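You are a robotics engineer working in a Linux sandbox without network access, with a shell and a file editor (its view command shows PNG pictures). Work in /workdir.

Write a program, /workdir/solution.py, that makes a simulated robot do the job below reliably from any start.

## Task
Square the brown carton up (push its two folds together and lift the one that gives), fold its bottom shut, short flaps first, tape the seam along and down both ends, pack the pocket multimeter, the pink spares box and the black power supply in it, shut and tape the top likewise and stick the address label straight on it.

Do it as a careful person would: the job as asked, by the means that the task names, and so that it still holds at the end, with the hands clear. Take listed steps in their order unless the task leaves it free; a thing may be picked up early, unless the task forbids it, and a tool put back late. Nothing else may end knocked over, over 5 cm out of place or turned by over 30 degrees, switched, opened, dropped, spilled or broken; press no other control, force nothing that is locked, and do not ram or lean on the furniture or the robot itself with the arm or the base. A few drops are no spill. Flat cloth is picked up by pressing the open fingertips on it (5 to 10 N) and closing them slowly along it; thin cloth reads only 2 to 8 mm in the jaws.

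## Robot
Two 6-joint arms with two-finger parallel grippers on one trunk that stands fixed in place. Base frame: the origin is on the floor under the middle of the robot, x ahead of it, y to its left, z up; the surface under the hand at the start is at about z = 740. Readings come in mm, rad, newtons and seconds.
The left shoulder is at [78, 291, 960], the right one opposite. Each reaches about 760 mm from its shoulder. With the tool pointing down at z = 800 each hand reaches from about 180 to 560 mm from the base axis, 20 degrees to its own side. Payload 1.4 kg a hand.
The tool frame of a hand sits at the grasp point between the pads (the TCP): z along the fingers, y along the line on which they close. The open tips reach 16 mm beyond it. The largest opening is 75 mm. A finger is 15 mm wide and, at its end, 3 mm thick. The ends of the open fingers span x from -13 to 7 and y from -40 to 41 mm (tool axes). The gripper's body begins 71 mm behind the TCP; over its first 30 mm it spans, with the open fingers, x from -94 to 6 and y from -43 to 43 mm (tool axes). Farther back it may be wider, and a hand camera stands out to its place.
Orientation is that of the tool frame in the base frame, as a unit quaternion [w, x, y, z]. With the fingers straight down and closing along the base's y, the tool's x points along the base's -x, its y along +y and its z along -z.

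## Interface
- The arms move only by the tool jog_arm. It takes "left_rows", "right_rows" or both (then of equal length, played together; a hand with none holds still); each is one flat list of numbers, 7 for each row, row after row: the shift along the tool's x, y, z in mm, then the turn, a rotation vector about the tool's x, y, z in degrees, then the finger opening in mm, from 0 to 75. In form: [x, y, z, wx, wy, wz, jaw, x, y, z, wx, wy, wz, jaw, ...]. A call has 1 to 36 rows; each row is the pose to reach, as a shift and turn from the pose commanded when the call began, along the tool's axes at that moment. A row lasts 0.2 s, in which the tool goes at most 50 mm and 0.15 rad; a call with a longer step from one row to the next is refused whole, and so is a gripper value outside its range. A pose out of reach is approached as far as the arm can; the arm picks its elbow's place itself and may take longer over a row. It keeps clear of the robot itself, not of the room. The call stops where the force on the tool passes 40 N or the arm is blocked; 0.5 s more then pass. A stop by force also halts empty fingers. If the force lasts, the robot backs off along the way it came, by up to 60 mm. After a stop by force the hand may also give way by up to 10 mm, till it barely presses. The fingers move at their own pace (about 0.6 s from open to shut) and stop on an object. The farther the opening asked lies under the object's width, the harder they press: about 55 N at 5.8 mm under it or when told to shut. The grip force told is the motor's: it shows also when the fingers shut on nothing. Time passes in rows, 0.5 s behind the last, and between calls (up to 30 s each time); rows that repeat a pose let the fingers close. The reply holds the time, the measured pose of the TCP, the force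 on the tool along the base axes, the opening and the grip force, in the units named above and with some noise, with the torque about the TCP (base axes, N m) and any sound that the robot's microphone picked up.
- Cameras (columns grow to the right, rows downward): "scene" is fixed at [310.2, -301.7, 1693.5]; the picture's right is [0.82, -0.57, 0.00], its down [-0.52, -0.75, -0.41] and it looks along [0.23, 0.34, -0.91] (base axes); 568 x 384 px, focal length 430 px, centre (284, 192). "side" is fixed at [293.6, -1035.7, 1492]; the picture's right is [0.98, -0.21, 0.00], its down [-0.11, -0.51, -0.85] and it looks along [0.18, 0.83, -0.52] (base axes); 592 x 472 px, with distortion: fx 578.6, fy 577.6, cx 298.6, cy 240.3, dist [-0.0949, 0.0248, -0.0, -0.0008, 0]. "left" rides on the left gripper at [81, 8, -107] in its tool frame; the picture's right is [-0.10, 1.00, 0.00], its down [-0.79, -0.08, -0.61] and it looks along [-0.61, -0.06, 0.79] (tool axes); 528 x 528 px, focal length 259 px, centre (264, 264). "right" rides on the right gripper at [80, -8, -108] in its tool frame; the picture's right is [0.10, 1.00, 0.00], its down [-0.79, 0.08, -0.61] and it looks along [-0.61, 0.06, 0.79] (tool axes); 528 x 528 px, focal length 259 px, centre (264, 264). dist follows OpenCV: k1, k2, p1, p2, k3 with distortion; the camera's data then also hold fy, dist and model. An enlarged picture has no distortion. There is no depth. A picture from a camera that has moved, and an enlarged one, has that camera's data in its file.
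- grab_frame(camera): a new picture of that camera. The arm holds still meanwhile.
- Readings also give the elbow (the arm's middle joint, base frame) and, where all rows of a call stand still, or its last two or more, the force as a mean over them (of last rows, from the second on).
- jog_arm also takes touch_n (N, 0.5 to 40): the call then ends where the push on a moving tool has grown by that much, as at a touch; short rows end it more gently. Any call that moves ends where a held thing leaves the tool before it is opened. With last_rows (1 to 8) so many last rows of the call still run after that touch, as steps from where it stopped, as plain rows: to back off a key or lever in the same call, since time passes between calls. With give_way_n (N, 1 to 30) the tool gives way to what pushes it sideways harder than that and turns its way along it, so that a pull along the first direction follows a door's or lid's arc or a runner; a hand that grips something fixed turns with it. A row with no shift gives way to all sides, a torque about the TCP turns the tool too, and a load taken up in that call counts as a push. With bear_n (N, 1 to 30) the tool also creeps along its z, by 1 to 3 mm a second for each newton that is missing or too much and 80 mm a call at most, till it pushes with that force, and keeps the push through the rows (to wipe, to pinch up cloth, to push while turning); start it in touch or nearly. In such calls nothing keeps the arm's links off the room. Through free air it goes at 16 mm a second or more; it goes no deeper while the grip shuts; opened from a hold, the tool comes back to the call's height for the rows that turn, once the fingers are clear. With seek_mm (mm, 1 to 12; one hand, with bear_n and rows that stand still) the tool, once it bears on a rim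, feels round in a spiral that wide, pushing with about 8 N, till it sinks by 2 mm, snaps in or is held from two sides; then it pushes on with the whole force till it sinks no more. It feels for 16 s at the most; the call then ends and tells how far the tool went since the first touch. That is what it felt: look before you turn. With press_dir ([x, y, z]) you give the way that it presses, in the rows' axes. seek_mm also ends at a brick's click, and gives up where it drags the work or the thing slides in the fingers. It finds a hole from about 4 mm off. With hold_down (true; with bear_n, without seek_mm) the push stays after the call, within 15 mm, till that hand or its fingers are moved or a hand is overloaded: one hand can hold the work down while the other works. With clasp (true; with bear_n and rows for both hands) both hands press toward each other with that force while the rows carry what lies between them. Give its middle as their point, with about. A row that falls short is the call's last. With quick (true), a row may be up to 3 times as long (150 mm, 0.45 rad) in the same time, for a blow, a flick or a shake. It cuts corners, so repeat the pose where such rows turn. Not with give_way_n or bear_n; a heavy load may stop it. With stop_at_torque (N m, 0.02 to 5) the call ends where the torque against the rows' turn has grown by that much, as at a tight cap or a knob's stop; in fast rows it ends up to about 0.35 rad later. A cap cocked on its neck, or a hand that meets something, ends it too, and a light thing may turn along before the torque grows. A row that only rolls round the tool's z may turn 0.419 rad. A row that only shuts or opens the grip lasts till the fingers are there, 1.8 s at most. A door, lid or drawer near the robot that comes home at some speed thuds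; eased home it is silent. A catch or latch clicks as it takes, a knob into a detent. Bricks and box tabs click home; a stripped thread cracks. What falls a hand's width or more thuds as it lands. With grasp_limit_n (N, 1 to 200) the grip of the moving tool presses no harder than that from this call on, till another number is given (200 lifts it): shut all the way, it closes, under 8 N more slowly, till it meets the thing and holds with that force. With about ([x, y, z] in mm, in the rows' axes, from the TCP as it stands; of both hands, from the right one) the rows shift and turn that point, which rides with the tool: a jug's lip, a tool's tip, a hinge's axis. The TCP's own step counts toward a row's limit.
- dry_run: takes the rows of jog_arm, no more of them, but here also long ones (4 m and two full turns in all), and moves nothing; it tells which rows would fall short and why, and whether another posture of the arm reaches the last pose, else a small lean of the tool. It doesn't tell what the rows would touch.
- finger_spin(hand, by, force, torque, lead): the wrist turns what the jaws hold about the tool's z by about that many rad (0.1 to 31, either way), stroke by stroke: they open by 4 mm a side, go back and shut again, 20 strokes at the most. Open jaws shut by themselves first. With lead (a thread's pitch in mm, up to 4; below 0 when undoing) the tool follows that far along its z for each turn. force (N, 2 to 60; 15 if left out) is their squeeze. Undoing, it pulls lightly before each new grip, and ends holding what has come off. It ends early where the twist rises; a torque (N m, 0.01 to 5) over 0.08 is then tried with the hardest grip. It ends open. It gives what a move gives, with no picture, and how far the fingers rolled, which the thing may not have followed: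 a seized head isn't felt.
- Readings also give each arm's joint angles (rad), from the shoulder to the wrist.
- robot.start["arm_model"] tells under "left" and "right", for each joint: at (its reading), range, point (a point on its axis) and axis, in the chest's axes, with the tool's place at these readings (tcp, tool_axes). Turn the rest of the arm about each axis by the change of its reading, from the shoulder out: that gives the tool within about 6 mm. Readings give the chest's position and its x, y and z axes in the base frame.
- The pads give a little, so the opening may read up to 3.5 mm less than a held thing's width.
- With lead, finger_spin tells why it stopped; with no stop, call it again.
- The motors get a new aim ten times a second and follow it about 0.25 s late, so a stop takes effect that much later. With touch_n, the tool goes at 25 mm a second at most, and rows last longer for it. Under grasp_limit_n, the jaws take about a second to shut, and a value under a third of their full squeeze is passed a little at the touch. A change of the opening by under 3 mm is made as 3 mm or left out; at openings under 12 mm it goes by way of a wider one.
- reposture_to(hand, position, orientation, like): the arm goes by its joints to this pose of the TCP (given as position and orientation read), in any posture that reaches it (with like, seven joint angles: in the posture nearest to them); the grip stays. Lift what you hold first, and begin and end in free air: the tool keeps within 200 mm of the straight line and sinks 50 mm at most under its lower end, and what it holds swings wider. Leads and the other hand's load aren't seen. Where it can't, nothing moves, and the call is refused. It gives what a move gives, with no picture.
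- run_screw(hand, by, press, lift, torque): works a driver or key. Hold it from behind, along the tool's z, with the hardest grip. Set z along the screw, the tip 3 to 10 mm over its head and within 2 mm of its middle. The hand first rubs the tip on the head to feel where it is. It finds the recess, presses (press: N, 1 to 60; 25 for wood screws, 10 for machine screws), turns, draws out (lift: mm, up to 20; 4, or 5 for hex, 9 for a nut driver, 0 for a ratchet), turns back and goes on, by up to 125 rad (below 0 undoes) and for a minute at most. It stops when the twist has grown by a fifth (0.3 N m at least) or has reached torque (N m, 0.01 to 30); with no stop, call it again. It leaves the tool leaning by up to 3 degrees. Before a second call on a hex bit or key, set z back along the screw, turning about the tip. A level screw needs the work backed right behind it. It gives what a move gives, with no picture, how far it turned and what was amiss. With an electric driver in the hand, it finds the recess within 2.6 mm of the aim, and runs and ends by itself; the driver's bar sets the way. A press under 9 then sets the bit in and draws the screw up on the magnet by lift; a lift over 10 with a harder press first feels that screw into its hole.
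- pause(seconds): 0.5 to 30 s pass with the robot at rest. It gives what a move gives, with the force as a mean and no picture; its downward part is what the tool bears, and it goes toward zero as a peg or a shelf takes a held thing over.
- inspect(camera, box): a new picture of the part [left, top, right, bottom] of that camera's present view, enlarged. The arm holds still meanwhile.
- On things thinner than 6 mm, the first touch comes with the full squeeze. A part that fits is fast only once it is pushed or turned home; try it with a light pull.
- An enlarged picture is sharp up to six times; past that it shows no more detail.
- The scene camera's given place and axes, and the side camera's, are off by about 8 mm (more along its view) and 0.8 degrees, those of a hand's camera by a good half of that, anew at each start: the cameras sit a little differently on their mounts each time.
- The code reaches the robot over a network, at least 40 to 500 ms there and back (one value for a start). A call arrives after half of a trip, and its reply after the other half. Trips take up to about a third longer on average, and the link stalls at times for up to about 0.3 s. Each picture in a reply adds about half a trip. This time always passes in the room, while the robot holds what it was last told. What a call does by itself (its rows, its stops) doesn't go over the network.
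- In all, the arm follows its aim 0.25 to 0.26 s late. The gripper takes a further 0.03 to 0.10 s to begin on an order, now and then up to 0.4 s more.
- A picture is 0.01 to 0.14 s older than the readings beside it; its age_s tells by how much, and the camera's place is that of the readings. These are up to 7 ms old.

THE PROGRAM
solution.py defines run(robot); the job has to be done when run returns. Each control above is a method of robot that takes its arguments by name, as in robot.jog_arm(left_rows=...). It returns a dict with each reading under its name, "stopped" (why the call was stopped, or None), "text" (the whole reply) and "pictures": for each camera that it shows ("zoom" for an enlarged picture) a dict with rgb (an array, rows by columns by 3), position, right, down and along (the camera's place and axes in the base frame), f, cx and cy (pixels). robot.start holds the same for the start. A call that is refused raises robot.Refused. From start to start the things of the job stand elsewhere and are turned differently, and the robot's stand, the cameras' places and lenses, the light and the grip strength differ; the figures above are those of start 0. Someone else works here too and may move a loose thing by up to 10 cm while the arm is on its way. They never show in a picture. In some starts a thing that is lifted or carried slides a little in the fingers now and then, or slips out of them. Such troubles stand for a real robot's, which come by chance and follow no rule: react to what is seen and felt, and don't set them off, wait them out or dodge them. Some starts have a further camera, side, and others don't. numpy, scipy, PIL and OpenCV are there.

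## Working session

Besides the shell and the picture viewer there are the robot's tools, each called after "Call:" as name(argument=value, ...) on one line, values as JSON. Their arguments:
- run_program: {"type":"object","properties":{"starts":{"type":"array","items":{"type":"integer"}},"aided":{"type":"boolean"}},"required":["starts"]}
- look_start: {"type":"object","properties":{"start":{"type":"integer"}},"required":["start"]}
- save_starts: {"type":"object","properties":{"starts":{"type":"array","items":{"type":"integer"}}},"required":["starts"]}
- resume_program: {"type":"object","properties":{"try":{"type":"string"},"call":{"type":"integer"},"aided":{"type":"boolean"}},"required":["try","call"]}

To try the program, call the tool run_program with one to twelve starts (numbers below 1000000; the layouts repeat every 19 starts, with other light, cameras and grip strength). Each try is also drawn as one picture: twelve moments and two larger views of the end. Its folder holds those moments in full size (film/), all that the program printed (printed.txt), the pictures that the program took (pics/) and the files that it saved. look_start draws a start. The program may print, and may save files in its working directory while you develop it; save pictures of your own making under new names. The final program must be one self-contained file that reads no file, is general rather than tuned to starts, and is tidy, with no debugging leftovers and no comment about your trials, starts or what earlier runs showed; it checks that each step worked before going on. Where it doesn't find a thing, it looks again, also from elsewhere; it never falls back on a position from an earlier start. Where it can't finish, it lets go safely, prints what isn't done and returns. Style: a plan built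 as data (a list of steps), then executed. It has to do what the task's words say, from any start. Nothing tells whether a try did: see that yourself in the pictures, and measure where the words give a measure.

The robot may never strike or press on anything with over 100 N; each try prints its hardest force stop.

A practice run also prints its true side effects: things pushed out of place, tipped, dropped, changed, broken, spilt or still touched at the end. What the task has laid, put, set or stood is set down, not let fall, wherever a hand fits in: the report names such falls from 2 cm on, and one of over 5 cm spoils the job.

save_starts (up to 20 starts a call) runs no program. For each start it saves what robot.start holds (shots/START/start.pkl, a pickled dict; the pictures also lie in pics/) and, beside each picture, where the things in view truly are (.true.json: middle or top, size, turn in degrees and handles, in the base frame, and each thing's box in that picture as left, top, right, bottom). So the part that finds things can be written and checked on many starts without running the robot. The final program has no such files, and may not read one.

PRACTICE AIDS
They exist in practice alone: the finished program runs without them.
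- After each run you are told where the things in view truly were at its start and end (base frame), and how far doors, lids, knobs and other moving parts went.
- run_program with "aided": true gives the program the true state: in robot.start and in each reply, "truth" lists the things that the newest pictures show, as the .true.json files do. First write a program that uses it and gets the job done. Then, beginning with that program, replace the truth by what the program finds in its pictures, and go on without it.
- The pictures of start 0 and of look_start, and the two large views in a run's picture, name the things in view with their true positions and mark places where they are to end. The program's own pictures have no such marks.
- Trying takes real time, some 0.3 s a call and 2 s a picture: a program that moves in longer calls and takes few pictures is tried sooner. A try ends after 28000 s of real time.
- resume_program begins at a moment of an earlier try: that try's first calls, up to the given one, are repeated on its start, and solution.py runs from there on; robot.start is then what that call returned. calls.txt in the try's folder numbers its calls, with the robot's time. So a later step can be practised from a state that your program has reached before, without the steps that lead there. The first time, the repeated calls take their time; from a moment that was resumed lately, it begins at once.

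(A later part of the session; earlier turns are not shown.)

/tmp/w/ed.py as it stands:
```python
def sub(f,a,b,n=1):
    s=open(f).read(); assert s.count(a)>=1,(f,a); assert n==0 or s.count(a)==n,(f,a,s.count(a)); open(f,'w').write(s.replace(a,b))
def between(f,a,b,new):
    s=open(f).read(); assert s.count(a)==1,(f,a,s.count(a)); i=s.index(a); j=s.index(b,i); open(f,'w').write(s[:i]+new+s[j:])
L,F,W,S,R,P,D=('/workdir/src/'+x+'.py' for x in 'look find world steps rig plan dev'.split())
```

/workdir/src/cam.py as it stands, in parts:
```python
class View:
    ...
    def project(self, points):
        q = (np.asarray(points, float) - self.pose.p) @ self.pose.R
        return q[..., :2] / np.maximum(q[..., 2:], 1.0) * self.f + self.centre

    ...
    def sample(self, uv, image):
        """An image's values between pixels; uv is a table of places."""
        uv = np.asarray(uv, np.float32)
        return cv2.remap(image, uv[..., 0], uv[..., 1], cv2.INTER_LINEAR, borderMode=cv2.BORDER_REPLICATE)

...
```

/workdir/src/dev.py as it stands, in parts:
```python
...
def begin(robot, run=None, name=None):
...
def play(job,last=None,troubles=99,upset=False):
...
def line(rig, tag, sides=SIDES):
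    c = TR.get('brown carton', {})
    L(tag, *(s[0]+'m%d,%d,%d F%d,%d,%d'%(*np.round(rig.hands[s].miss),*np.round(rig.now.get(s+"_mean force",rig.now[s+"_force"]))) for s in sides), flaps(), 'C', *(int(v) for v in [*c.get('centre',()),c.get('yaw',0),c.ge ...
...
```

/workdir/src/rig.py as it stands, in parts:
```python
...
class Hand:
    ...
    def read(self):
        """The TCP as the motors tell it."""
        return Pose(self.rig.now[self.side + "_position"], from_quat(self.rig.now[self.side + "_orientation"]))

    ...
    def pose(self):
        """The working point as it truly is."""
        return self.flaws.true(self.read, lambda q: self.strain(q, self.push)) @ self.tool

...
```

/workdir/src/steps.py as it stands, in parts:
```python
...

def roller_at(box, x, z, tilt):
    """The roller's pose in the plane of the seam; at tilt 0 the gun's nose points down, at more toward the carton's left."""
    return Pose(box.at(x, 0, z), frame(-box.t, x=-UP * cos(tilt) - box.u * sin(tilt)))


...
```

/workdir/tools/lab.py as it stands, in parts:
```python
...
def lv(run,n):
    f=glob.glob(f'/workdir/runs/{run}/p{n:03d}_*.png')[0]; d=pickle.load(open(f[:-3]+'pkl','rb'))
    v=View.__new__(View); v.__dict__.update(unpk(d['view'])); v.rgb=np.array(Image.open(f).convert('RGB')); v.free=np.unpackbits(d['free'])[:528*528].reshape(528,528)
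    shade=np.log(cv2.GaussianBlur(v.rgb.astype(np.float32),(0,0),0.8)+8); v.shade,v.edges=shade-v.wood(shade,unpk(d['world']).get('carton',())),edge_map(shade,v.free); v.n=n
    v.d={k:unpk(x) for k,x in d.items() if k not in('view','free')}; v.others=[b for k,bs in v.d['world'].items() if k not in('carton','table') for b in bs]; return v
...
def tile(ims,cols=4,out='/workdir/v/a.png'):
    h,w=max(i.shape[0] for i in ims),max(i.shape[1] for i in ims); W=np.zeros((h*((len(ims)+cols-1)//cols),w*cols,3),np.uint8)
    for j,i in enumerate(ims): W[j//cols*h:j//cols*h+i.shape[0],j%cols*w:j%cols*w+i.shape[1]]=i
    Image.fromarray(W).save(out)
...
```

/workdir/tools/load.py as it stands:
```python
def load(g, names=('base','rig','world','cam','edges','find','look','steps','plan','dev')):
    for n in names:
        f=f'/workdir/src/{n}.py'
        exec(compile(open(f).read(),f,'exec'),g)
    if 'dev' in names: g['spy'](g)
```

View /workdir/v/a.png

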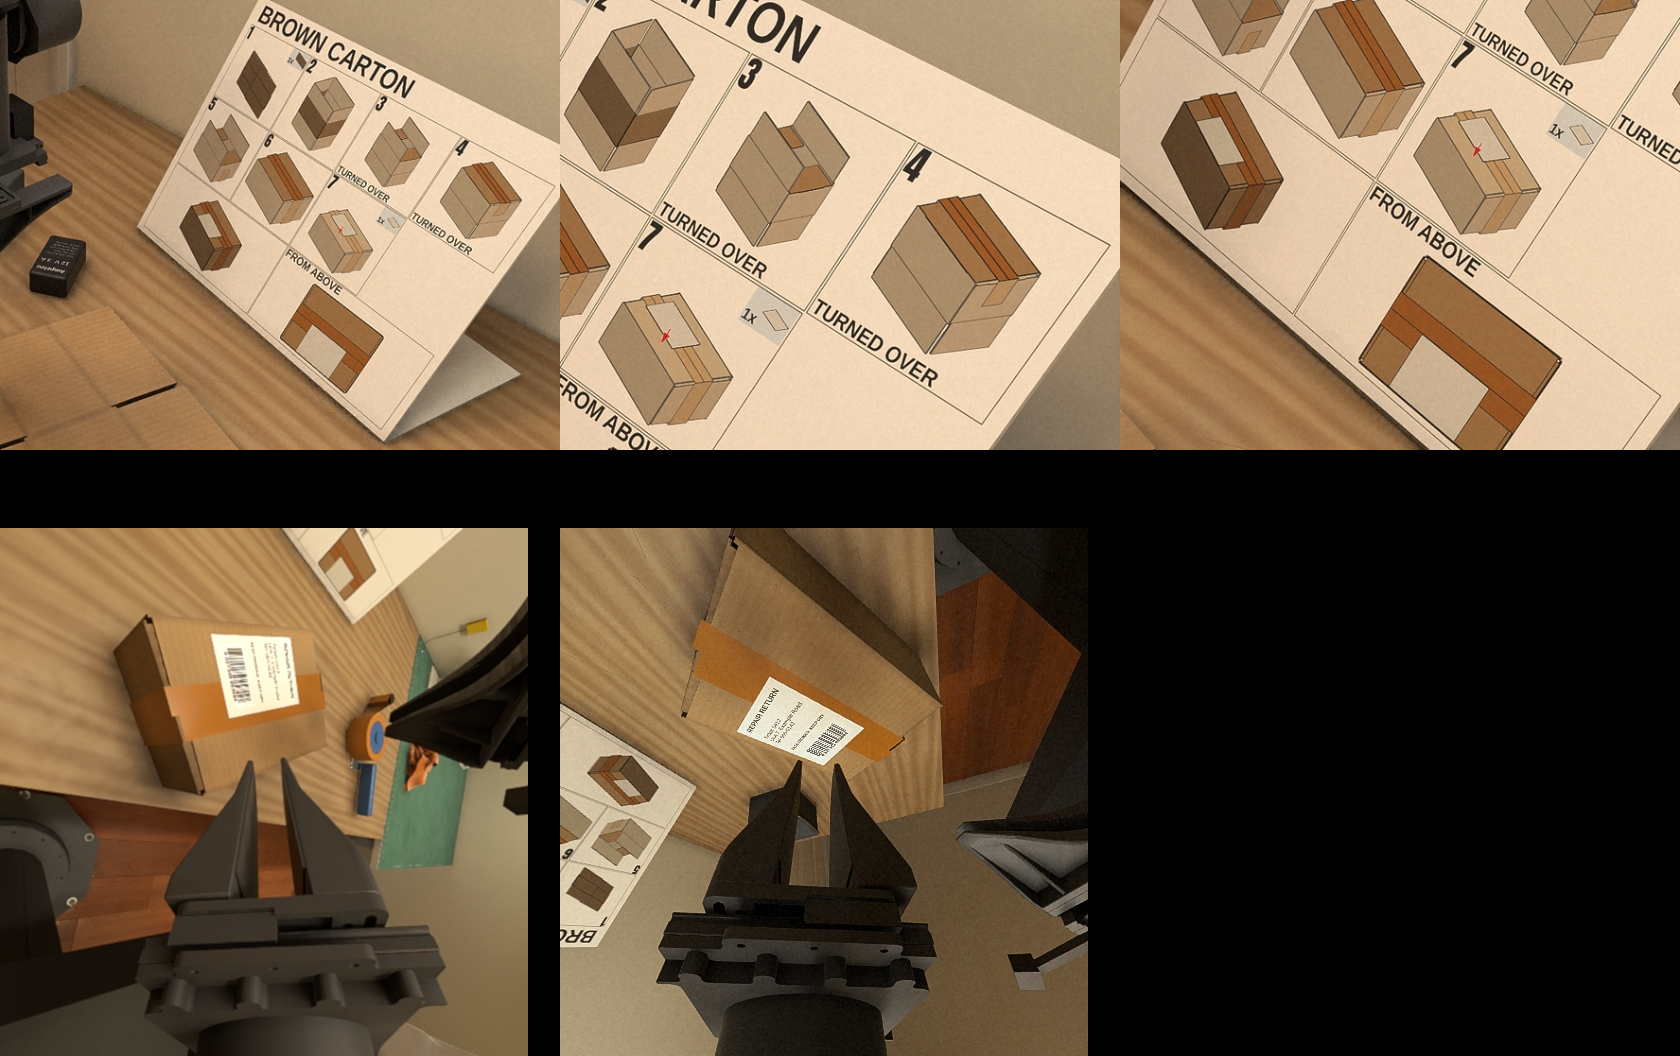

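```bash
cd /workdir && cat > tools/legs.py <<'E'
# legs.py RUN...: rectified end walls and top from the tape-check pictures (1 px = 1 mm x k)
exec(open('/workdir/tools/lab.py').read())
rows=[]
for r in sys.argv[1:]:
    txt=open(f'/workdir/runs/{r}/log.txt').read(); row=[]
    for m in re.finditer(r'see box p(\d+) [^\n]*\norange[^\n]*\nMARK',txt):
        n=int(m.group(1)); vs=[lv(r,n+2),lv(r,n+3)]; b=vs[0].d['box']
        for v,s in zip(vs,(-1,1)):
            y,z=np.meshgrid(np.arange(-50,50,.8),np.arange(12,-108,-.8)); P=b.pose@np.dstack([np.full(y.shape,s*(LONG/2+CARD)),y,b.rim+z])
            im=v.sample(v.project(P),v.rgb).astype(np.float32); im=np.clip(im*120/np.median(im[...,0]),0,255).astype(np.uint8).copy()
            for zz in (0,-25,-50,-75): cv2.line(im,(0,int((12-zz)/.8)),(8,int((12-zz)/.8)),(0,255,0))
            row.append(im)
    rows+= (row+[np.zeros((150,125,3),np.uint8)]*4)[:4]
tile(rows,12)
E
python3 tools/legs.py 070_start34 070_start19 070_start20 070_start21 070_start22 070_start23 069_start12 069_start16 069_start17
```

```text
(no output)
```

View /workdir/v/a.png

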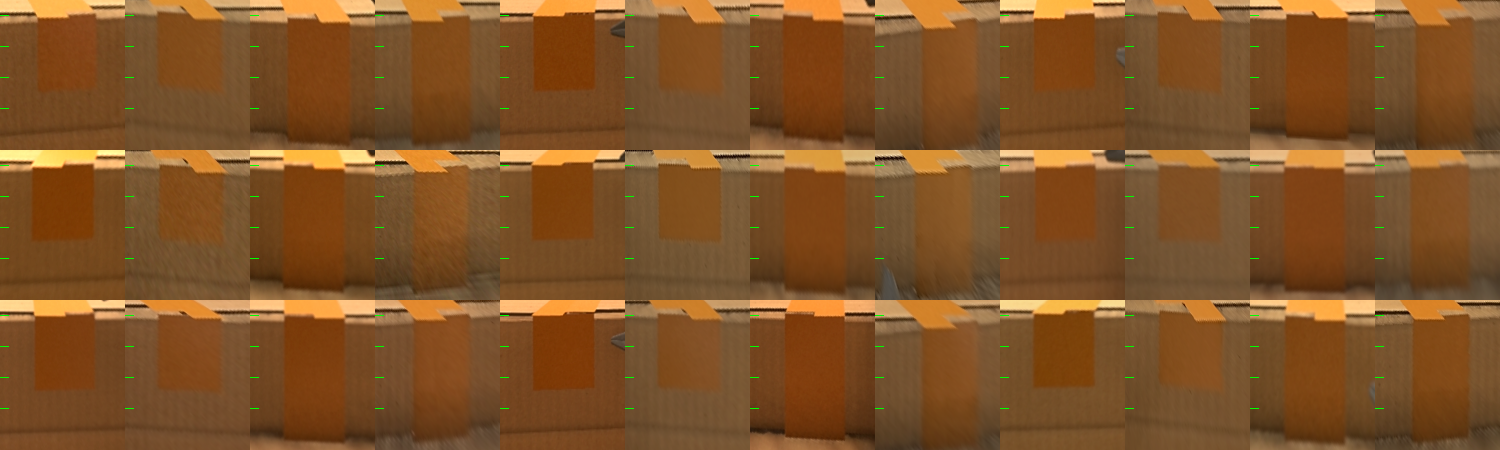

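```bash
cd /workdir && cat > /tmp/w/c15.py <<'E'
exec(open('/workdir/tools/lab.py').read())
ims=[]
for r in ('070_start19','070_start20','070_start22','069_start16','069_start17'):
    txt=open(f'/workdir/runs/{r}/log.txt').read()
    m=list(re.finditer(r'see box p(\d+) [^\n]*\norange[^\n]*\nMARK',txt))[-1]
    n=int(m.group(1)); v=lv(r,n+2); b=v.d['box']; s=-1
    y,z=np.meshgrid(np.arange(-45,45,.35),np.arange(12,-108,-.35)); P=b.pose@np.dstack([np.full(y.shape,s*(LONG/2+CARD)),y,b.rim+z])
    im=v.sample(v.project(P),v.rgb).astype(np.float32); hue=np.log(im[...,0]+8)-np.log(im[...,2]+8); mid=hue[:,90:170].mean(1)-np.r_[hue[:,:30].T,hue[:,-30:].T].mean(0)
    print(r,np.round(mid[45::14]*100).astype(int))
    ims.append(np.clip((im*120/np.median(im[...,0])-(60,20,0))*2,0,255).astype(np.uint8))
tile(ims,5)
E
python3 /tmp/w/c15.py
```

```text
070_start19 [73 74 65 65 66 66 61 61 62 56 59 59 62 63 58 55 61 58 72 70 -1 -1]
070_start20 [94 68 65 61 58 58 56 55 53 55 52 51 56 55 52 51 51 47 60 76 -1  1]
070_start22 [57 69 61 58 58 57 56 56 55 55 55 53 55 57 55 55 53 53 56 76 25 -4]
069_start16 [87 70 65 62 61 59 63 60 61 61 61 61 63 62 61 61 61 58 68 89 -1  0]
069_start17 [73 71 64 61 61 57 59 60 56 56 58 60 61 63 59 58 56 57 62 71 20 -2]
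```

View /workdir/v/a.png

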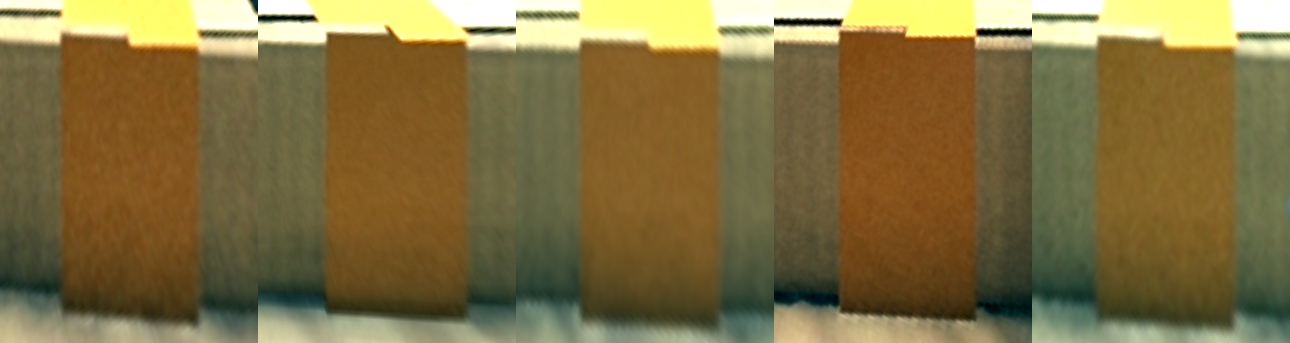

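```bash
cd /workdir && for d in runs/05[6-9]* runs/06[01]* runs/070_start21; do echo $d; grep -E '^tape|MARK tape' $d/log.txt | sed 's/ lm.*//; s/tape //; s/  */ /g' | tr '\n' ';' | cut -c1-1100; echo; done | grep -v '^$' | head -30; grep -n 'leg' old/src_053/steps.py old/src_062/steps.py | head
```

```text
runs/056_start0
[133.7 0.5 -53.1] ;[127.9 0.9 -53.1] ;[127.1 -0.8 -6.4] rip;[103.9 1. 21.9] ;[106.4 4.1 17.3] rip;[84. 3.7 17.8] rip;[11.5 3. 17.9] rip, rip;[-92.4 1.2 14.6] rip, rip, rip, rip;[-100.2 0.9 13.8] rip;[-108.8 2.3 13.3] ;[-137.2 4.4 -10.2] ;[-124.8 2.1 -7.3] rip;[-125.1 2.4 -53.3] rip;[-206.9 2.7 -55.3] ;
runs/057_start0
[135. 0.3 -53.2] ;[130.6 1.8 -51.9] rip;[129.5 2.1 -3.6] snap, rip;[105. 1.6 23.2] ;[106.7 1.8 16.5] rip;[82.1 1. 16.9] rip;[ 9.4 1.4 16.7] rip, rip, rip;[-92.9 1. 13.3] rip, rip, rip, rip;[-101.1 1.2 12.2] rip;[-109.1 2.9 12.3] ;[-139.5 7.1 -9.4] ;[-125.3 1.7 -7.9] rip;[-124.7 1.5 -54.4] rip, snap, rip;[-206.4 2.3 -54.3] ;
runs/058_start0
runs/058_start11
runs/058_start5
runs/059_start0
runs/059_start9
runs/060_start0
runs/061_start0
[134.1 0.3 -45.2] ;[129.5 2.5 -45.1] rip;[128.4 3. -3.7] rip;[105.3 2.5 23.2] ;[106.8 3.9 15.7] rip;[81.1 1.8 16. ] rip;[ 9.4 2.4 15.9] rip, rip, rip;[-95.9 2. 12.4] rip, rip, rip, rip, rip;[-103.4 2.2 11.5] ;[-111.8 3.6 11.3] ;[-139.4 5. -10.8] ;[-124.7 2.4 -7.7] rip;[-124.9 2.8 -45.4] rip;[-206.7 3. -47. ] ;MARK tape2 call 506 t=1310;
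runs/070_start21
[135.2 -2.3 -49.2] ;[126.3 -0.5 -50.4] ;[125.2 -1.8 -5.2] rip;[104.2 0.1 22.8] ;[107.4 0.6 14. ] rip;[82.2 -0.9 14.9] rip;[ 6.9 -1.3 15.1] rip, rip, rip;[-95.1 3.1 12.5] rip, rip, rip, rip;[-103.1 3.4 12. ] rip;[-111.1 3.9 12.1] ;[-139.1 4.9 -10.3] ;[-119.4 -3. -13. ] rip;[-119.3 -1.4 -49.5] rip;[-206.4 1.2 -52.4] snap;MARK call 268 t=762;[134.2 -0.8 -44. ] ;[129.3 2.2 -45.3] rip;[128.4 2.9 -5.3] rip;[103.9 2.2 22.2] ;[106.4 -1.2 13.3] rip;[79.7 -2. 13.6] rip;[ 8.5 0.2 13.8] rip, rip;[-95.6 2.5 10.8] rip, rip, rip, rip;[-107.7 4.8 10.1] ;[-132.9 5.6 -10.1] ;[-123.4 -0.1 -14.6] rip;[-123.7 0.6 -46.5] rip;[-206. 1.7 -49. ] ;MARK tape2 call 518 t=1461;
old/src_053/steps.py:443:    wall, top, leg = LONG / 2 + CARD + 12, CARD + 12, -54
old/src_053/steps.py:459:    roll(key(wall + 30, leg, 12), key(wall + 8, leg, 12))
old/src_053/steps.py:460:    roll(key(wall - 4, leg, 12), key(wall - 4, leg, 12, (-5, 0)))
old/src_053/steps.py:471:    hold_aside(job, [key(*k)["right"] for k in ((15, top, -10), (-45, top, -28), (-90, top, -50), (-wall, top, -58), (-wall, leg, -58))])
old/src_053/steps.py:477:    roll(key(2 - wall, leg, -58, (6.5, 0)))
old/src_053/steps.py:478:    roll(key(-wall - 15, leg - 2, -50), key(-wall - 30, leg - 4, -30), key(-wall - 80, leg - 4, -20))
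old/src_062/steps.py:450:    wall, top, leg = LONG / 2 + CARD + 12, CARD + 12, -46 if job.taped else -51
old/src_062/steps.py:466:    roll(key(wall + 30, leg, 12), key(wall + 8, leg, 12))
old/src_062/steps.py:467:    roll(key(wall - 4, leg, 12), key(wall - 4, leg, 12, (-5, 0)))
old/src_062/steps.py:478:    hold_aside(job, [key(*k)["right"] for k in ((15, top, -10), (-45, top, -28), (-90, top, -50), (-wall, top, -58), (-wall, leg, -58))])
```

```bash
cd /workdir && cp -r src old/src_071 && cat > /tmp/w/c12.py <<'E'
exec(open('/tmp/w/ed.py').read())
sub(S,'-46 if job.taped else -51','LEGS[job.box.rim]')
sub(S,'def roller_at(','LEGS = {ON_FLAPS: -51, ON_BOTTOM: -46}\n\n\ndef roller_at(')
E
python3 /tmp/w/c12.py; cat > solution.py <<'E'
import sys; sys.path.insert(0,'/workdir/tools')
from load import load; load(globals())
def run(robot):
    LEGS[ON_FLAPS]=(-46,-46,-42,-37)[int(abs(robot.start['pictures']['left']['rgb'].astype(int).sum()))%4]; L('LEG',LEGS[ON_FLAPS])
    play(begin(robot),'label',6)
E
```

```text
(no output)
```

Call:
run_program(starts=[49,24,25,26,27,28,29], aided=true)

```text
start 49: the program ran to its end; ended at 1548 s after 594 calls; force stops 0; side effects: none; picture: runs/071_start49/film.png
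truly, at the start (base frame, mm): brown carton middle [275.0, -179.0, 742.0], turned -56.0 degrees; pocket multimeter middle [227.0, 108.0, 754.0], turned -95.0 degrees; brown carton inside top [240.0, -203.0, 818.0], turned -56.0 degrees; pink spares box middle [227.0, 11.0, 754.0], turned -176.0 degrees; black power supply middle [521.0, 86.0, 755.0], turned -67.0 degrees; address label middle [339.0, 60.0, 815.0], turned -84.0 degrees; label feeder middle [365.0, 63.0, 777.0], turned -84.0 degrees; brown carton front top flap middle [346.0, -131.0, 742.0], turned to 0.0 degrees (shut 90.0, open 0.0); brown carton back wall middle [359.0, -304.0, 751.0], turned to 178.0 degrees (shut 90.0, open 0.0); brown carton left wall middle [255.0, -150.0, 748.0], turned to 2.0 degrees (shut 90.0, open 0.0); brown carton left top flap middle [323.0, -104.0, 748.0], turned to 0.0 degrees (shut 90.0, open 0.0); brown carton back top flap middle [430.0, -255.0, 751.0], turned to 0.0 degrees (shut 90.0, open 0.0); brown carton front bottom flap middle [203.0, -228.0, 742.0], turned to 0.0 degrees (shut 90.0, open 0.0); brown carton left bottom flap middle [187.0, -197.0, 748.0], turned to 0.0 degrees (shut 90.0, open 0.0); brown carton back bottom flap middle [288.0, -352.0, 751.0], turned to 0.0 degrees (shut 90.0, open 0.0); carton leaflet middle [703.0, -235.0, 873.0], turned -84.0 degrees
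truly, at the end (base frame, mm): brown carton middle [494.0, -130.0, 790.0], turned -59.0 degrees; pocket multimeter middle [389.0, -196.0, 762.0], turned -150.0 degrees; brown carton inside top [428.0, -169.0, 748.0], turned -59.0 degrees; pink spares box middle [431.0, -123.0, 761.0], turned -149.0 degrees; black power supply middle [478.0, -206.0, 762.0], turned -148.0 degrees; address label middle [455.0, -156.0, 840.0], turned -149.0 degrees; brown carton back top flap middle [396.0, -192.0, 838.0], turned to 90.3 degrees (shut 90.0, open 0.0); brown carton front top flap middle [461.0, -150.0, 838.0], turned to 90.3 degrees (shut 90.0, open 0.0); brown carton right top flap middle [465.0, -235.0, 834.0], turned to 90.0 degrees (shut 90.0, open 0.0); brown carton left top flap middle [392.0, -107.0, 834.0], turned to 90.0 degrees (shut 90.0, open 0.0); brown carton back wall middle [363.0, -211.0, 790.0], turned to 91.4 degrees (shut 90.0, open 0.0); brown carton right wall middle [485.0, -267.0, 790.0], turned to 88.6 degrees (shut 90.0, open 0.0); brown carton left wall middle [371.0, -74.0, 790.0], turned to 88.6 degrees (shut 90.0, open 0.0); brown carton back bottom flap middle [396.0, -192.0, 742.0], turned to 90.0 degrees (shut 90.0, open 0.0); brown carton left bottom flap middle [392.0, -107.0, 745.0], turned to 89.7 degrees (shut 90.0, open 0.0); brown carton front bottom flap middle [461.0, -150.0, 742.0], turned to 90.0 degrees (shut 90.0, open 0.0)
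truly, parts that move: brown carton front top flap turns from 90 (shut) to 0 (open) degrees: 0 at the start, -1.7 to 90.4 on the way, 90.3 at the end; brown carton back wall turns from 90 (shut) to 0 (open) degrees: 178 at the start, 45 to 178 on the way, 91.4 at the end; brown carton left wall turns from 90 (shut) to 0 (open) degrees: 2 at the start, 2 to 135 on the way, 88.6 at the end; brown carton left top flap turns from 90 (shut) to 0 (open) degrees: 0 at the start, -1.2 to 139.7 on the way, 90 at the end; brown carton back top flap turns from 90 (shut) to 0 (open) degrees: 0 at the start, -4.5 to 90.4 on the way, 90.3 at the end; brown carton front bottom flap turns from 90 (shut) to 0 (open) degrees: 0 at the start, -6.9 to 90.5 on the way, 90 at the end; brown carton left bottom flap turns from 90 (shut) to 0 (open) degrees: 0 at the start, 0 to 152.7 on the way, 89.7 at the end; brown carton back bottom flap turns from 90 (shut) to 0 (open) degrees: 0 at the start, -1.8 to 90.4 on the way, 90 at the end
make room: the pocket multimeter has been moved

start 24: the program ran to its end; ended at 1403 s after 555 calls; force stops 0; side effects: none; picture: runs/071_start24/film.png
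truly, at the start (base frame, mm): pocket multimeter middle [314.0, 98.0, 754.0], turned -68.0 degrees; brown carton inside top [371.0, -258.0, 818.0], turned -102.0 degrees; pink spares box middle [327.0, -11.0, 754.0], turned 8.0 degrees; black power supply middle [549.0, -103.0, 755.0], turned 123.0 degrees; address label middle [488.0, 32.0, 815.0], turned -64.0 degrees; brown carton left wall middle [420.0, -232.0, 748.0], turned to 2.0 degrees (shut 90.0, open 0.0); brown carton front bottom flap middle [328.0, -248.0, 742.0], turned to 0.0 degrees (shut 90.0, open 0.0); brown carton left bottom flap middle [339.0, -215.0, 748.0], turned to 0.0 degrees (shut 90.0, open 0.0); brown carton back wall middle [380.0, -413.0, 751.0], turned to 178.0 degrees (shut 90.0, open 0.0); brown carton back bottom flap middle [296.0, -395.0, 751.0], turned to 0.0 degrees (shut 90.0, open 0.0); brown carton front top flap middle [497.0, -285.0, 742.0], turned to 0.0 degrees (shut 90.0, open 0.0); brown carton left top flap middle [501.0, -250.0, 748.0], turned to 0.0 degrees (shut 90.0, open 0.0); brown carton right wall middle [373.0, -448.0, 744.0], turned to 2.0 degrees (shut 90.0, open 0.0); brown carton back top flap middle [465.0, -432.0, 751.0], turned to 0.0 degrees (shut 90.0, open 0.0); brown carton right bottom flap middle [292.0, -430.0, 744.0], turned to -0.0 degrees (shut 90.0, open 0.0); brown carton right top flap middle [453.0, -465.0, 744.0], turned to -0.0 degrees (shut 90.0, open 0.0)
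truly, at the end (base frame, mm): brown carton middle [494.0, -125.0, 790.0], turned -59.0 degrees; pocket multimeter middle [392.0, -195.0, 762.0], turned -148.0 degrees; brown carton inside top [428.0, -165.0, 748.0], turned -59.0 degrees; pink spares box middle [439.0, -122.0, 761.0], turned -149.0 degrees; black power supply middle [484.0, -203.0, 762.0], turned 32.0 degrees; address label middle [455.0, -150.0, 840.0], turned -148.0 degrees; brown carton back top flap middle [398.0, -190.0, 838.0], turned to 90.2 degrees (shut 90.0, open 0.0); brown carton right top flap middle [467.0, -232.0, 834.0], turned to 90.0 degrees (shut 90.0, open 0.0); brown carton front top flap middle [461.0, -145.0, 838.0], turned to 90.3 degrees (shut 90.0, open 0.0); brown carton left top flap middle [392.0, -104.0, 834.0], turned to 90.0 degrees (shut 90.0, open 0.0); brown carton back wall middle [366.0, -210.0, 790.0], turned to 92.3 degrees (shut 90.0, open 0.0); brown carton left wall middle [371.0, -72.0, 790.0], turned to 87.7 degrees (shut 90.0, open 0.0); brown carton right wall middle [488.0, -263.0, 790.0], turned to 87.7 degrees (shut 90.0, open 0.0); brown carton back bottom flap middle [398.0, -190.0, 742.0], turned to 90.0 degrees (shut 90.0, open 0.0); brown carton right bottom flap middle [467.0, -232.0, 745.0], turned to 89.7 degrees (shut 90.0, open 0.0); brown carton front bottom flap middle [461.0, -145.0, 742.0], turned to 90.0 degrees (shut 90.0, open 0.0)
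truly, parts that move: brown carton left wall turns from 90 (shut) to 0 (open) degrees: 2 at the start, 2 to 135 on the way, 87.7 at the end; brown carton front bottom flap turns from 90 (shut) to 0 (open) degrees: 0 at the start, -7.7 to 90.4 on the way, 90 at the end; brown carton left bottom flap turns from 90 (shut) to 0 (open) degrees: 0 at the start, 0 to 154.7 on the way, 89.7 at the end; brown carton back wall turns from 90 (shut) to 0 (open) degrees: 178 at the start, 45 to 178 on the way, 92.3 at the end; brown carton back bottom flap turns from 90 (shut) to 0 (open) degrees: 0 at the start, -2.3 to 90.4 on the way, 90 at the end; brown carton front top flap turns from 90 (shut) to 0 (open) degrees: 0 at the start, -2 to 90.4 on the way, 90.3 at the end; brown carton left top flap turns from 90 (shut) to 0 (open) degrees: 0 at the start, 0 to 139.7 on the way, 90 at the end; brown carton right wall turns from 90 (shut) to 0 (open) degrees: 2 at the start, 2 to 135 on the way, 87.7 at the end

start 25: the program ran to its end; ended at 1365 s after 528 calls; force stops 0; side effects: none; picture: runs/071_start25/film.png
truly, at the start (base frame, mm): brown carton middle [367.0, -200.0, 742.0], turned -95.0 degrees; pocket multimeter middle [326.0, 247.0, 754.0], turned 87.0 degrees; brown carton inside top [325.0, -196.0, 818.0], turned -95.0 degrees; pink spares box middle [354.0, 121.0, 754.0], turned -3.0 degrees; black power supply middle [389.0, 15.0, 755.0], turned -95.0 degrees; address label middle [519.0, 126.0, 815.0], turned -96.0 degrees; brown carton left bottom flap middle [288.0, -158.0, 748.0], turned to 0.0 degrees (shut 90.0, open 0.0); brown carton left wall middle [370.0, -165.0, 748.0], turned to 2.0 degrees (shut 90.0, open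 0.0); brown carton front bottom flap middle [281.0, -192.0, 742.0], turned to 0.0 degrees (shut 90.0, open 0.0); brown carton left top flap middle [452.0, -173.0, 748.0], turned to 0.0 degrees (shut 90.0, open 0.0); brown carton front top flap middle [453.0, -208.0, 742.0], turned to 0.0 degrees (shut 90.0, open 0.0); label feeder middle [545.0, 123.0, 777.0], turned -96.0 degrees; brown carton back bottom flap middle [267.0, -341.0, 751.0], turned to 0.0 degrees (shut 90.0, open 0.0); brown carton back wall middle [353.0, -350.0, 751.0], turned to 178.0 degrees (shut 90.0, open 0.0); brown carton right bottom flap middle [267.0, -377.0, 744.0], turned to -0.0 degrees (shut 90.0, open 0.0); brown carton back top flap middle [439.0, -358.0, 751.0], turned to 0.0 degrees (shut 90.0, open 0.0)
truly, at the end (base frame, mm): brown carton middle [484.0, -123.0, 790.0], turned -60.0 degrees; pocket multimeter middle [382.0, -188.0, 762.0], turned -152.0 degrees; brown carton inside top [418.0, -162.0, 748.0], turned -60.0 degrees; black power supply middle [471.0, -200.0, 762.0], turned 31.0 degrees; address label middle [445.0, -151.0, 840.0], turned -150.0 degrees; brown carton back top flap middle [387.0, -185.0, 838.0], turned to 90.2 degrees (shut 90.0, open 0.0); brown carton left top flap middle [383.0, -100.0, 834.0], turned to 90.0 degrees (shut 90.0, open 0.0); brown carton front top flap middle [451.0, -143.0, 838.0], turned to 90.3 degrees (shut 90.0, open 0.0); brown carton right top flap middle [455.0, -228.0, 834.0], turned to 90.0 degrees (shut 90.0, open 0.0); brown carton back wall middle [354.0, -205.0, 790.0], turned to 91.9 degrees (shut 90.0, open 0.0); brown carton left wall middle [363.0, -67.0, 790.0], turned to 88.1 degrees (shut 90.0, open 0.0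); brown carton right wall middle [475.0, -261.0, 790.0], turned to 88.1 degrees (shut 90.0, open 0.0); brown carton back bottom flap middle [387.0, -185.0, 742.0], turned to 90.0 degrees (shut 90.0, open 0.0); brown carton left bottom flap middle [383.0, -100.0, 745.0], turned to 89.7 degrees (shut 90.0, open 0.0); brown carton right bottom flap middle [455.0, -228.0, 745.0], turned to 89.7 degrees (shut 90.0, open 0.0); brown carton front bottom flap middle [451.0, -143.0, 742.0], turned to 90.0 degrees (shut 90.0, open 0.0)
truly, parts that move: brown carton left bottom flap turns from 90 (shut) to 0 (open) degrees: 0 at the start, 0 to 152.5 on the way, 89.7 at the end; brown carton left wall turns from 90 (shut) to 0 (open) degrees: 2 at the start, 2 to 135 on the way, 88.1 at the end; brown carton front bottom flap turns from 90 (shut) to 0 (open) degrees: 0 at the start, -8.5 to 90.4 on the way, 90 at the end; brown carton left top flap turns from 90 (shut) to 0 (open) degrees: 0 at the start, 0 to 139.7 on the way, 90 at the end; brown carton front top flap turns from 90 (shut) to 0 (open) degrees: 0 at the start, -2 to 90.4 on the way, 90.3 at the end; brown carton back bottom flap turns from 90 (shut) to 0 (open) degrees: 0 at the start, -2 to 90.4 on the way, 90 at the end; brown carton back wall turns from 90 (shut) to 0 (open) degrees: 178 at the start, 45 to 178 on the way, 91.9 at the end; brown carton right bottom flap turns from 90 (shut) to 0 (open) degrees: -0 at the start, -0 to 142.1 on the way, 89.7 at the end

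start 26: the program ran to its end; ended at 1459 s after 551 calls; force stops 0; side effects: none; picture: runs/071_start26/film.png
truly, at the start (base frame, mm): brown carton middle [439.0, -73.0, 742.0], turned -99.0 degrees; pocket multimeter middle [553.0, 270.0, 754.0], turned -11.0 degrees; brown carton inside top [397.0, -66.0, 818.0], turned -99.0 degrees; pink spares box middle [387.0, 138.0, 754.0], turned -158.0 degrees; black power supply middle [516.0, 125.0, 755.0], turned -108.0 degrees; address label middle [668.0, 159.0, 815.0], turned -85.0 degrees; brown carton front bottom flap middle [354.0, -59.0, 742.0], turned to 0.0 degrees (shut 90.0, open 0.0); brown carton back bottom flap middle [330.0, -207.0, 751.0], turned to 0.0 degrees (shut 90.0, open 0.0); brown carton left bottom flap middle [363.0, -25.0, 748.0], turned to 0.0 degrees (shut 90.0, open 0.0); brown carton right bottom flap middle [328.0, -242.0, 744.0], turned to -0.0 degrees (shut 90.0, open 0.0); brown carton back wall middle [415.0, -221.0, 751.0], turned to 178.0 degrees (shut 90.0, open 0.0); brown carton left wall middle [445.0, -38.0, 748.0], turned to 2.0 degrees (shut 90.0, open 0.0); brown carton right wall middle [409.0, -255.0, 744.0], turned to 2.0 degrees (shut 90.0, open 0.0); brown carton front top flap middle [524.0, -87.0, 742.0], turned to 0.0 degrees (shut 90.0, open 0.0); brown carton left top flap middle [526.0, -51.0, 748.0], turned to 0.0 degrees (shut 90.0, open 0.0); brown carton back top flap middle [500.0, -234.0, 751.0], turned to 0.0 degrees (shut 90.0, open 0.0)
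truly, at the end (base frame, mm): brown carton middle [499.0, -117.0, 790.0], turned -59.0 degrees; pocket multimeter middle [394.0, -184.0, 762.0], turned -149.0 degrees; brown carton inside top [433.0, -157.0, 748.0], turned -59.0 degrees; pink spares box middle [440.0, -111.0, 761.0], turned 32.0 degrees; black power supply middle [486.0, -194.0, 762.0], turned -148.0 degrees; address label middle [460.0, -146.0, 840.0], turned -148.0 degrees; brown carton back top flap middle [403.0, -182.0, 838.0], turned to 90.2 degrees (shut 90.0, open 0.0); brown carton right top flap middle [471.0, -223.0, 834.0], turned to 90.0 degrees (shut 90.0, open 0.0); brown carton front top flap middle [466.0, -137.0, 838.0], turned to 90.3 degrees (shut 90.0, open 0.0); brown carton back wall middle [370.0, -202.0, 790.0], turned to 92.6 degrees (shut 90.0, open 0.0); brown carton left top flap middle [398.0, -95.0, 834.0], turned to 90.0 degrees (shut 90.0, open 0.0); brown carton right wall middle [492.0, -255.0, 790.0], turned to 87.4 degrees (shut 90.0, open 0.0); brown carton right bottom flap middle [471.0, -223.0, 745.0], turned to 89.7 degrees (shut 90.0, open 0.0); brown carton back bottom flap middle [403.0, -182.0, 742.0], turned to 90.0 degrees (shut 90.0, open 0.0); brown carton left wall middle [377.0, -64.0, 790.0], turned to 87.4 degrees (shut 90.0, open 0.0); brown carton front bottom flap middle [466.0, -137.0, 742.0], turned to 90.0 degrees (shut 90.0, open 0.0)
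truly, parts that move: brown carton front bottom flap turns from 90 (shut) to 0 (open) degrees: 0 at the start, -9 to 90.4 on the way, 90 at the end; brown carton back bottom flap turns from 90 (shut) to 0 (open) degrees: 0 at the start, -1.9 to 90.3 on the way, 90 at the end; brown carton left bottom flap turns from 90 (shut) to 0 (open) degrees: 0 at the start, 0 to 152.1 on the way, 89.7 at the end; brown carton right bottom flap turns from 90 (shut) to 0 (open) degrees: -0 at the start, -0 to 138.5 on the way, 89.7 at the end; brown carton back wall turns from 90 (shut) to 0 (open) degrees: 178 at the start, 45 to 178 on the way, 92.6 at the end; brown carton left wall turns from 90 (shut) to 0 (open) degrees: 2 at the start, 2 to 135 on the way, 87.4 at the end; brown carton right wall turns from 90 (shut) to 0 (open) degrees: 2 at the start, 2 to 135 on the way, 87.4 at the end; brown carton front top flap turns from 90 (shut) to 0 (open) degrees: 0 at the start, -1.7 to 90.4 on the way, 90.3 at the end
pack the pink spares box: the pink spares box is not in the fingers

start 27: the program ran to its end; ended at 1447 s after 549 calls; force stops 0; side effects: none; picture: runs/071_start27/film.png
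truly, at the start (base frame, mm): brown carton middle [507.0, -75.0, 742.0], turned -112.0 degrees; pocket multimeter middle [406.0, 294.0, 754.0], turned 42.0 degrees; brown carton inside top [468.0, -59.0, 818.0], turned -112.0 degrees; pink spares box middle [390.0, 145.0, 754.0], turned -93.0 degrees; black power supply middle [537.0, 118.0, 755.0], turned -103.0 degrees; address label middle [615.0, 230.0, 815.0], turned -90.0 degrees; brown carton back bottom flap middle [371.0, -181.0, 751.0], turned to 0.0 degrees (shut 90.0, open 0.0); brown carton right bottom flap middle [361.0, -215.0, 744.0], turned to -0.0 degrees (shut 90.0, open 0.0); brown carton front bottom flap middle [427.0, -42.0, 742.0], turned to 0.0 degrees (shut 90.0, open 0.0); brown carton left bottom flap middle [444.0, -11.0, 748.0], turned to 0.0 degrees (shut 90.0, open 0.0); label feeder middle [641.0, 230.0, 777.0], turned -90.0 degrees; brown carton back wall middle [451.0, -214.0, 751.0], turned to 178.0 degrees (shut 90.0, open 0.0); brown carton right wall middle [437.0, -246.0, 744.0], turned to 2.0 degrees (shut 90.0, open 0.0); brown carton left wall middle [520.0, -42.0, 748.0], turned to 2.0 degrees (shut 90.0, open 0.0); brown carton back top flap middle [531.0, -246.0, 751.0], turned to 0.0 degrees (shut 90.0, open 0.0); brown carton right top flap middle [514.0, -277.0, 744.0], turned to -0.0 degrees (shut 90.0, open 0.0)
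truly, at the end (base frame, mm): brown carton middle [490.0, -119.0, 790.0], turned -58.0 degrees; pocket multimeter middle [387.0, -188.0, 762.0], turned 32.0 degrees; brown carton inside top [425.0, -159.0, 748.0], turned -58.0 degrees; pink spares box middle [429.0, -112.0, 761.0], turned 32.0 degrees; black power supply middle [480.0, -196.0, 762.0], turned -147.0 degrees; address label middle [455.0, -148.0, 840.0], turned -148.0 degrees; brown carton back top flap middle [395.0, -185.0, 838.0], turned to 90.2 degrees (shut 90.0, open 0.0); brown carton right top flap middle [464.0, -225.0, 834.0], turned to 90.0 degrees (shut 90.0, open 0.0); brown carton front top flap middle [458.0, -139.0, 838.0], turned to 90.3 degrees (shut 90.0, open 0.0); brown carton left top flap middle [389.0, -98.0, 834.0], turned to 90.0 degrees (shut 90.0, open 0.0); brown carton back wall middle [363.0, -205.0, 790.0], turned to 92.5 degrees (shut 90.0, open 0.0); brown carton right wall middle [485.0, -257.0, 790.0], turned to 87.5 degrees (shut 90.0, open 0.0); brown carton back bottom flap middle [395.0, -185.0, 742.0], turned to 90.0 degrees (shut 90.0, open 0.0); brown carton right bottom flap middle [464.0, -225.0, 745.0], turned to 89.7 degrees (shut 90.0, open 0.0); brown carton left wall middle [367.0, -67.0, 790.0], turned to 87.5 degrees (shut 90.0, open 0.0); brown carton front bottom flap middle [458.0, -139.0, 742.0], turned to 90.0 degrees (shut 90.0, open 0.0)
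truly, parts that move: brown carton back bottom flap turns from 90 (shut) to 0 (open) degrees: 0 at the start, -6.4 to 90.4 on the way, 90 at the end; brown carton right bottom flap turns from 90 (shut) to 0 (open) degrees: -0 at the start, -0 to 141.2 on the way, 89.7 at the end; brown carton front bottom flap turns from 90 (shut) to 0 (open) degrees: 0 at the start, -9.8 to 90.4 on the way, 90 at the end; brown carton left bottom flap turns from 90 (shut) to 0 (open) degrees: 0 at the start, 0 to 153.8 on the way, 89.7 at the end; brown carton back wall turns from 90 (shut) to 0 (open) degrees: 178 at the start, 45 to 178 on the way, 92.5 at the end; brown carton right wall turns from 90 (shut) to 0 (open) degrees: 2 at the start, 2 to 135 on the way, 87.5 at the end; brown carton left wall turns from 90 (shut) to 0 (open) degrees: 2 at the start, 2 to 135 on the way, 87.5 at the end; brown carton back top flap turns from 90 (shut) to 0 (open) degrees: 0 at the start, -0.4 to 90.3 on the way, 90.2 at the end
fold the top's long flaps: the long flaps are caught

start 28: the program ran to its end; ended at 812 s after 263 calls; force stops 0; side effects: none; picture: runs/071_start28/film.png
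truly, at the start (base frame, mm): pocket multimeter middle [390.0, 99.0, 754.0], turned 103.0 degrees; brown carton inside top [307.0, -241.0, 818.0], turned -84.0 degrees; pink spares box middle [222.0, -18.0, 754.0], turned 26.0 degrees; black power supply middle [363.0, -24.0, 755.0], turned 116.0 degrees; address label middle [498.0, 63.0, 815.0], turned -88.0 degrees; brown carton left bottom flap middle [263.0, -210.0, 748.0], turned to 0.0 degrees (shut 90.0, open 0.0); brown carton front bottom flap middle [263.0, -245.0, 742.0], turned to 0.0 degrees (shut 90.0, open 0.0); brown carton left wall middle [346.0, -202.0, 748.0], turned to 2.0 degrees (shut 90.0, open 0.0); brown carton left top flap middle [428.0, -194.0, 748.0], turned to 0.0 degrees (shut 90.0, open 0.0); brown carton back bottom flap middle [278.0, -394.0, 751.0], turned to 0.0 degrees (shut 90.0, open 0.0); brown carton back wall middle [364.0, -386.0, 751.0], turned to 178.0 degrees (shut 90.0, open 0.0); brown carton front top flap middle [435.0, -228.0, 742.0], turned to 0.0 degrees (shut 90.0, open 0.0); brown carton right bottom flap middle [285.0, -429.0, 744.0], turned to -0.0 degrees (shut 90.0, open 0.0); brown carton right wall middle [367.0, -421.0, 744.0], turned to 2.0 degrees (shut 90.0, open 0.0); brown carton back top flap middle [450.0, -377.0, 751.0], turned to 0.0 degrees (shut 90.0, open 0.0); brown carton right top flap middle [449.0, -413.0, 744.0], turned to -0.0 degrees (shut 90.0, open 0.0)
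truly, at the end (base frame, mm): brown carton middle [353.0, -221.0, 864.0], turned -51.0 degrees; pocket multimeter middle [390.0, 99.0, 754.0], turned 103.0 degrees; brown carton inside top [413.0, -173.0, 906.0], turned -51.0 degrees; pink spares box middle [362.0, 233.0, 754.0], turned 30.0 degrees; black power supply middle [260.0, 159.0, 755.0], turned 150.0 degrees; address label middle [498.0, 63.0, 815.0], turned -88.0 degrees; brown carton front bottom flap middle [377.0, -202.0, 935.0], turned to 53.2 degrees (shut 90.0, open 0.0); brown carton left bottom flap middle [368.0, -119.0, 906.0], turned to 92.7 degrees (shut 90.0, open 0.0); brown carton left wall middle [346.0, -88.0, 864.0], turned to 87.4 degrees (shut 90.0, open 0.0); brown carton back bottom flap middle [453.0, -150.0, 935.0], turned to 53.3 degrees (shut 90.0, open 0.0); brown carton right bottom flap middle [462.0, -232.0, 909.0], turned to 89.0 degrees (shut 90.0, open 0.0); brown carton back wall middle [477.0, -130.0, 864.0], turned to 92.6 degrees (shut 90.0, open 0.0); brown carton right wall middle [485.0, -263.0, 864.0], turned to 87.4 degrees (shut 90.0, open 0.0); brown carton front top flap middle [353.0, -221.0, 778.0], turned to -0.2 degrees (shut 90.0, open 0.0); brown carton left top flap middle [346.0, -88.0, 782.0], turned to 0.0 degrees (shut 90.0, open 0.0); brown carton back top flap middle [477.0, -131.0, 778.0], turned to 1.4 degrees (shut 90.0, open 0.0)
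truly, parts that move: brown carton left bottom flap turns from 90 (shut) to 0 (open) degrees: 0 at the start, 0 to 152.6 on the way, 92.7 at the end; brown carton front bottom flap turns from 90 (shut) to 0 (open) degrees: 0 at the start, -12.6 to 90.4 on the way, 53.2 at the end; brown carton left wall turns from 90 (shut) to 0 (open) degrees: 2 at the start, 2 to 135 on the way, 87.4 at the end; brown carton left top flap turns from 90 (shut) to 0 (open) degrees: 0 at the start, 0 to 0 on the way, 0 at the end; brown carton back bottom flap turns from 90 (shut) to 0 (open) degrees: 0 at the start, -3.7 to 90.4 on the way, 53.3 at the end; brown carton back wall turns from 90 (shut) to 0 (open) degrees: 178 at the start, 45 to 178 on the way, 92.6 at the end; brown carton front top flap turns from 90 (shut) to 0 (open) degrees: 0 at the start, -0.5 to 1 on the way, -0.2 at the end; brown carton right bottom flap turns from 90 (shut) to 0 (open) degrees: -0 at the start, -0 to 140 on the way, 89 at the end
tape the bottom: a hand was stopped: stopped in row 12 (right hand): the held thing left the tool; the commanded pose is now the measured one
tape the bottom: the tape gun is out of reach
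tape the bottom: the tape gun is out of reach
tape the bottom: the tape gun is out of reach
tape the bottom: the tape gun is out of reach
tape the bottom: the tape gun is out of reach

start 29: the program ran to its end; ended at 1525 s after 545 calls; force stops 0; side effects: none; picture: runs/071_start29/film.png
truly, at the start (base frame, mm): brown carton middle [430.0, -145.0, 742.0], turned -79.0 degrees; pocket multimeter middle [382.0, 202.0, 754.0], turned -12.0 degrees; brown carton inside top [389.0, -154.0, 818.0], turned -79.0 degrees; pink spares box middle [331.0, 70.0, 754.0], turned -5.0 degrees; black power supply middle [424.0, 75.0, 755.0], turned 140.0 degrees; address label middle [557.0, 225.0, 815.0], turned -106.0 degrees; brown carton left bottom flap middle [343.0, -127.0, 748.0], turned to 0.0 degrees (shut 90.0, open 0.0); brown carton front bottom flap middle [346.0, -162.0, 742.0], turned to 0.0 degrees (shut 90.0, open 0.0); brown carton left wall middle [423.0, -111.0, 748.0], turned to 2.0 degrees (shut 90.0, open 0.0); brown carton back bottom flap middle [374.0, -309.0, 751.0], turned to 0.0 degrees (shut 90.0, open 0.0); brown carton left top flap middle [504.0, -95.0, 748.0], turned to 0.0 degrees (shut 90.0, open 0.0); brown carton front top flap middle [515.0, -129.0, 742.0], turned to 0.0 degrees (shut 90.0, open 0.0); brown carton back wall middle [459.0, -293.0, 751.0], turned to 178.0 degrees (shut 90.0, open 0.0); brown carton back top flap middle [544.0, -276.0, 751.0], turned to 0.0 degrees (shut 90.0, open 0.0); label feeder middle [582.0, 218.0, 777.0], turned -106.0 degrees; blue tape gun middle [481.0, -481.0, 769.0], turned 35.0 degrees
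truly, at the end (base frame, mm): brown carton middle [487.0, -125.0, 790.0], turned -60.0 degrees; pocket multimeter middle [384.0, -191.0, 762.0], turned -151.0 degrees; brown carton inside top [421.0, -164.0, 748.0], turned -60.0 degrees; pink spares box middle [429.0, -121.0, 761.0], turned 31.0 degrees; black power supply middle [475.0, -202.0, 762.0], turned 31.0 degrees; address label middle [450.0, -151.0, 840.0], turned -150.0 degrees; brown carton back top flap middle [391.0, -188.0, 838.0], turned to 90.2 degrees (shut 90.0, open 0.0); brown carton right top flap middle [458.0, -231.0, 834.0], turned to 90.0 degrees (shut 90.0, open 0.0); brown carton front top flap middle [454.0, -144.0, 838.0], turned to 90.3 degrees (shut 90.0, open 0.0); brown carton back wall middle [358.0, -208.0, 790.0], turned to 92.5 degrees (shut 90.0, open 0.0); brown carton left top flap middle [387.0, -102.0, 834.0], turned to 90.0 degrees (shut 90.0, open 0.0); brown carton right wall middle [479.0, -263.0, 790.0], turned to 87.5 degrees (shut 90.0, open 0.0); brown carton back bottom flap middle [391.0, -188.0, 742.0], turned to 90.0 degrees (shut 90.0, open 0.0); brown carton left wall middle [366.0, -70.0, 790.0], turned to 87.5 degrees (shut 90.0, open 0.0); brown carton front bottom flap middle [454.0, -144.0, 742.0], turned to 90.0 degrees (shut 90.0, open 0.0); brown carton left bottom flap middle [387.0, -102.0, 745.0], turned to 89.7 degrees (shut 90.0, open 0.0)
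truly, parts that move: brown carton left bottom flap turns from 90 (shut) to 0 (open) degrees: 0 at the start, 0 to 150.1 on the way, 89.7 at the end; brown carton front bottom flap turns from 90 (shut) to 0 (open) degrees: 0 at the start, -8.3 to 90.3 on the way, 90 at the end; brown carton left wall turns from 90 (shut) to 0 (open) degrees: 2 at the start, 2 to 135 on the way, 87.5 at the end; brown carton back bottom flap turns from 90 (shut) to 0 (open) degrees: 0 at the start, -2.1 to 90.4 on the way, 90 at the end; brown carton left top flap turns from 90 (shut) to 0 (open) degrees: 0 at the start, 0 to 139.8 on the way, 90 at the end; brown carton front top flap turns from 90 (shut) to 0 (open) degrees: 0 at the start, -1.7 to 90.4 on the way, 90.3 at the end; brown carton back wall turns from 90 (shut) to 0 (open) degrees: 178 at the start, 45 to 178 on the way, 92.5 at the end; brown carton back top flap turns from 90 (shut) to 0 (open) degrees: 0 at the start, 0 to 90.3 on the way, 90.2 at the end
```

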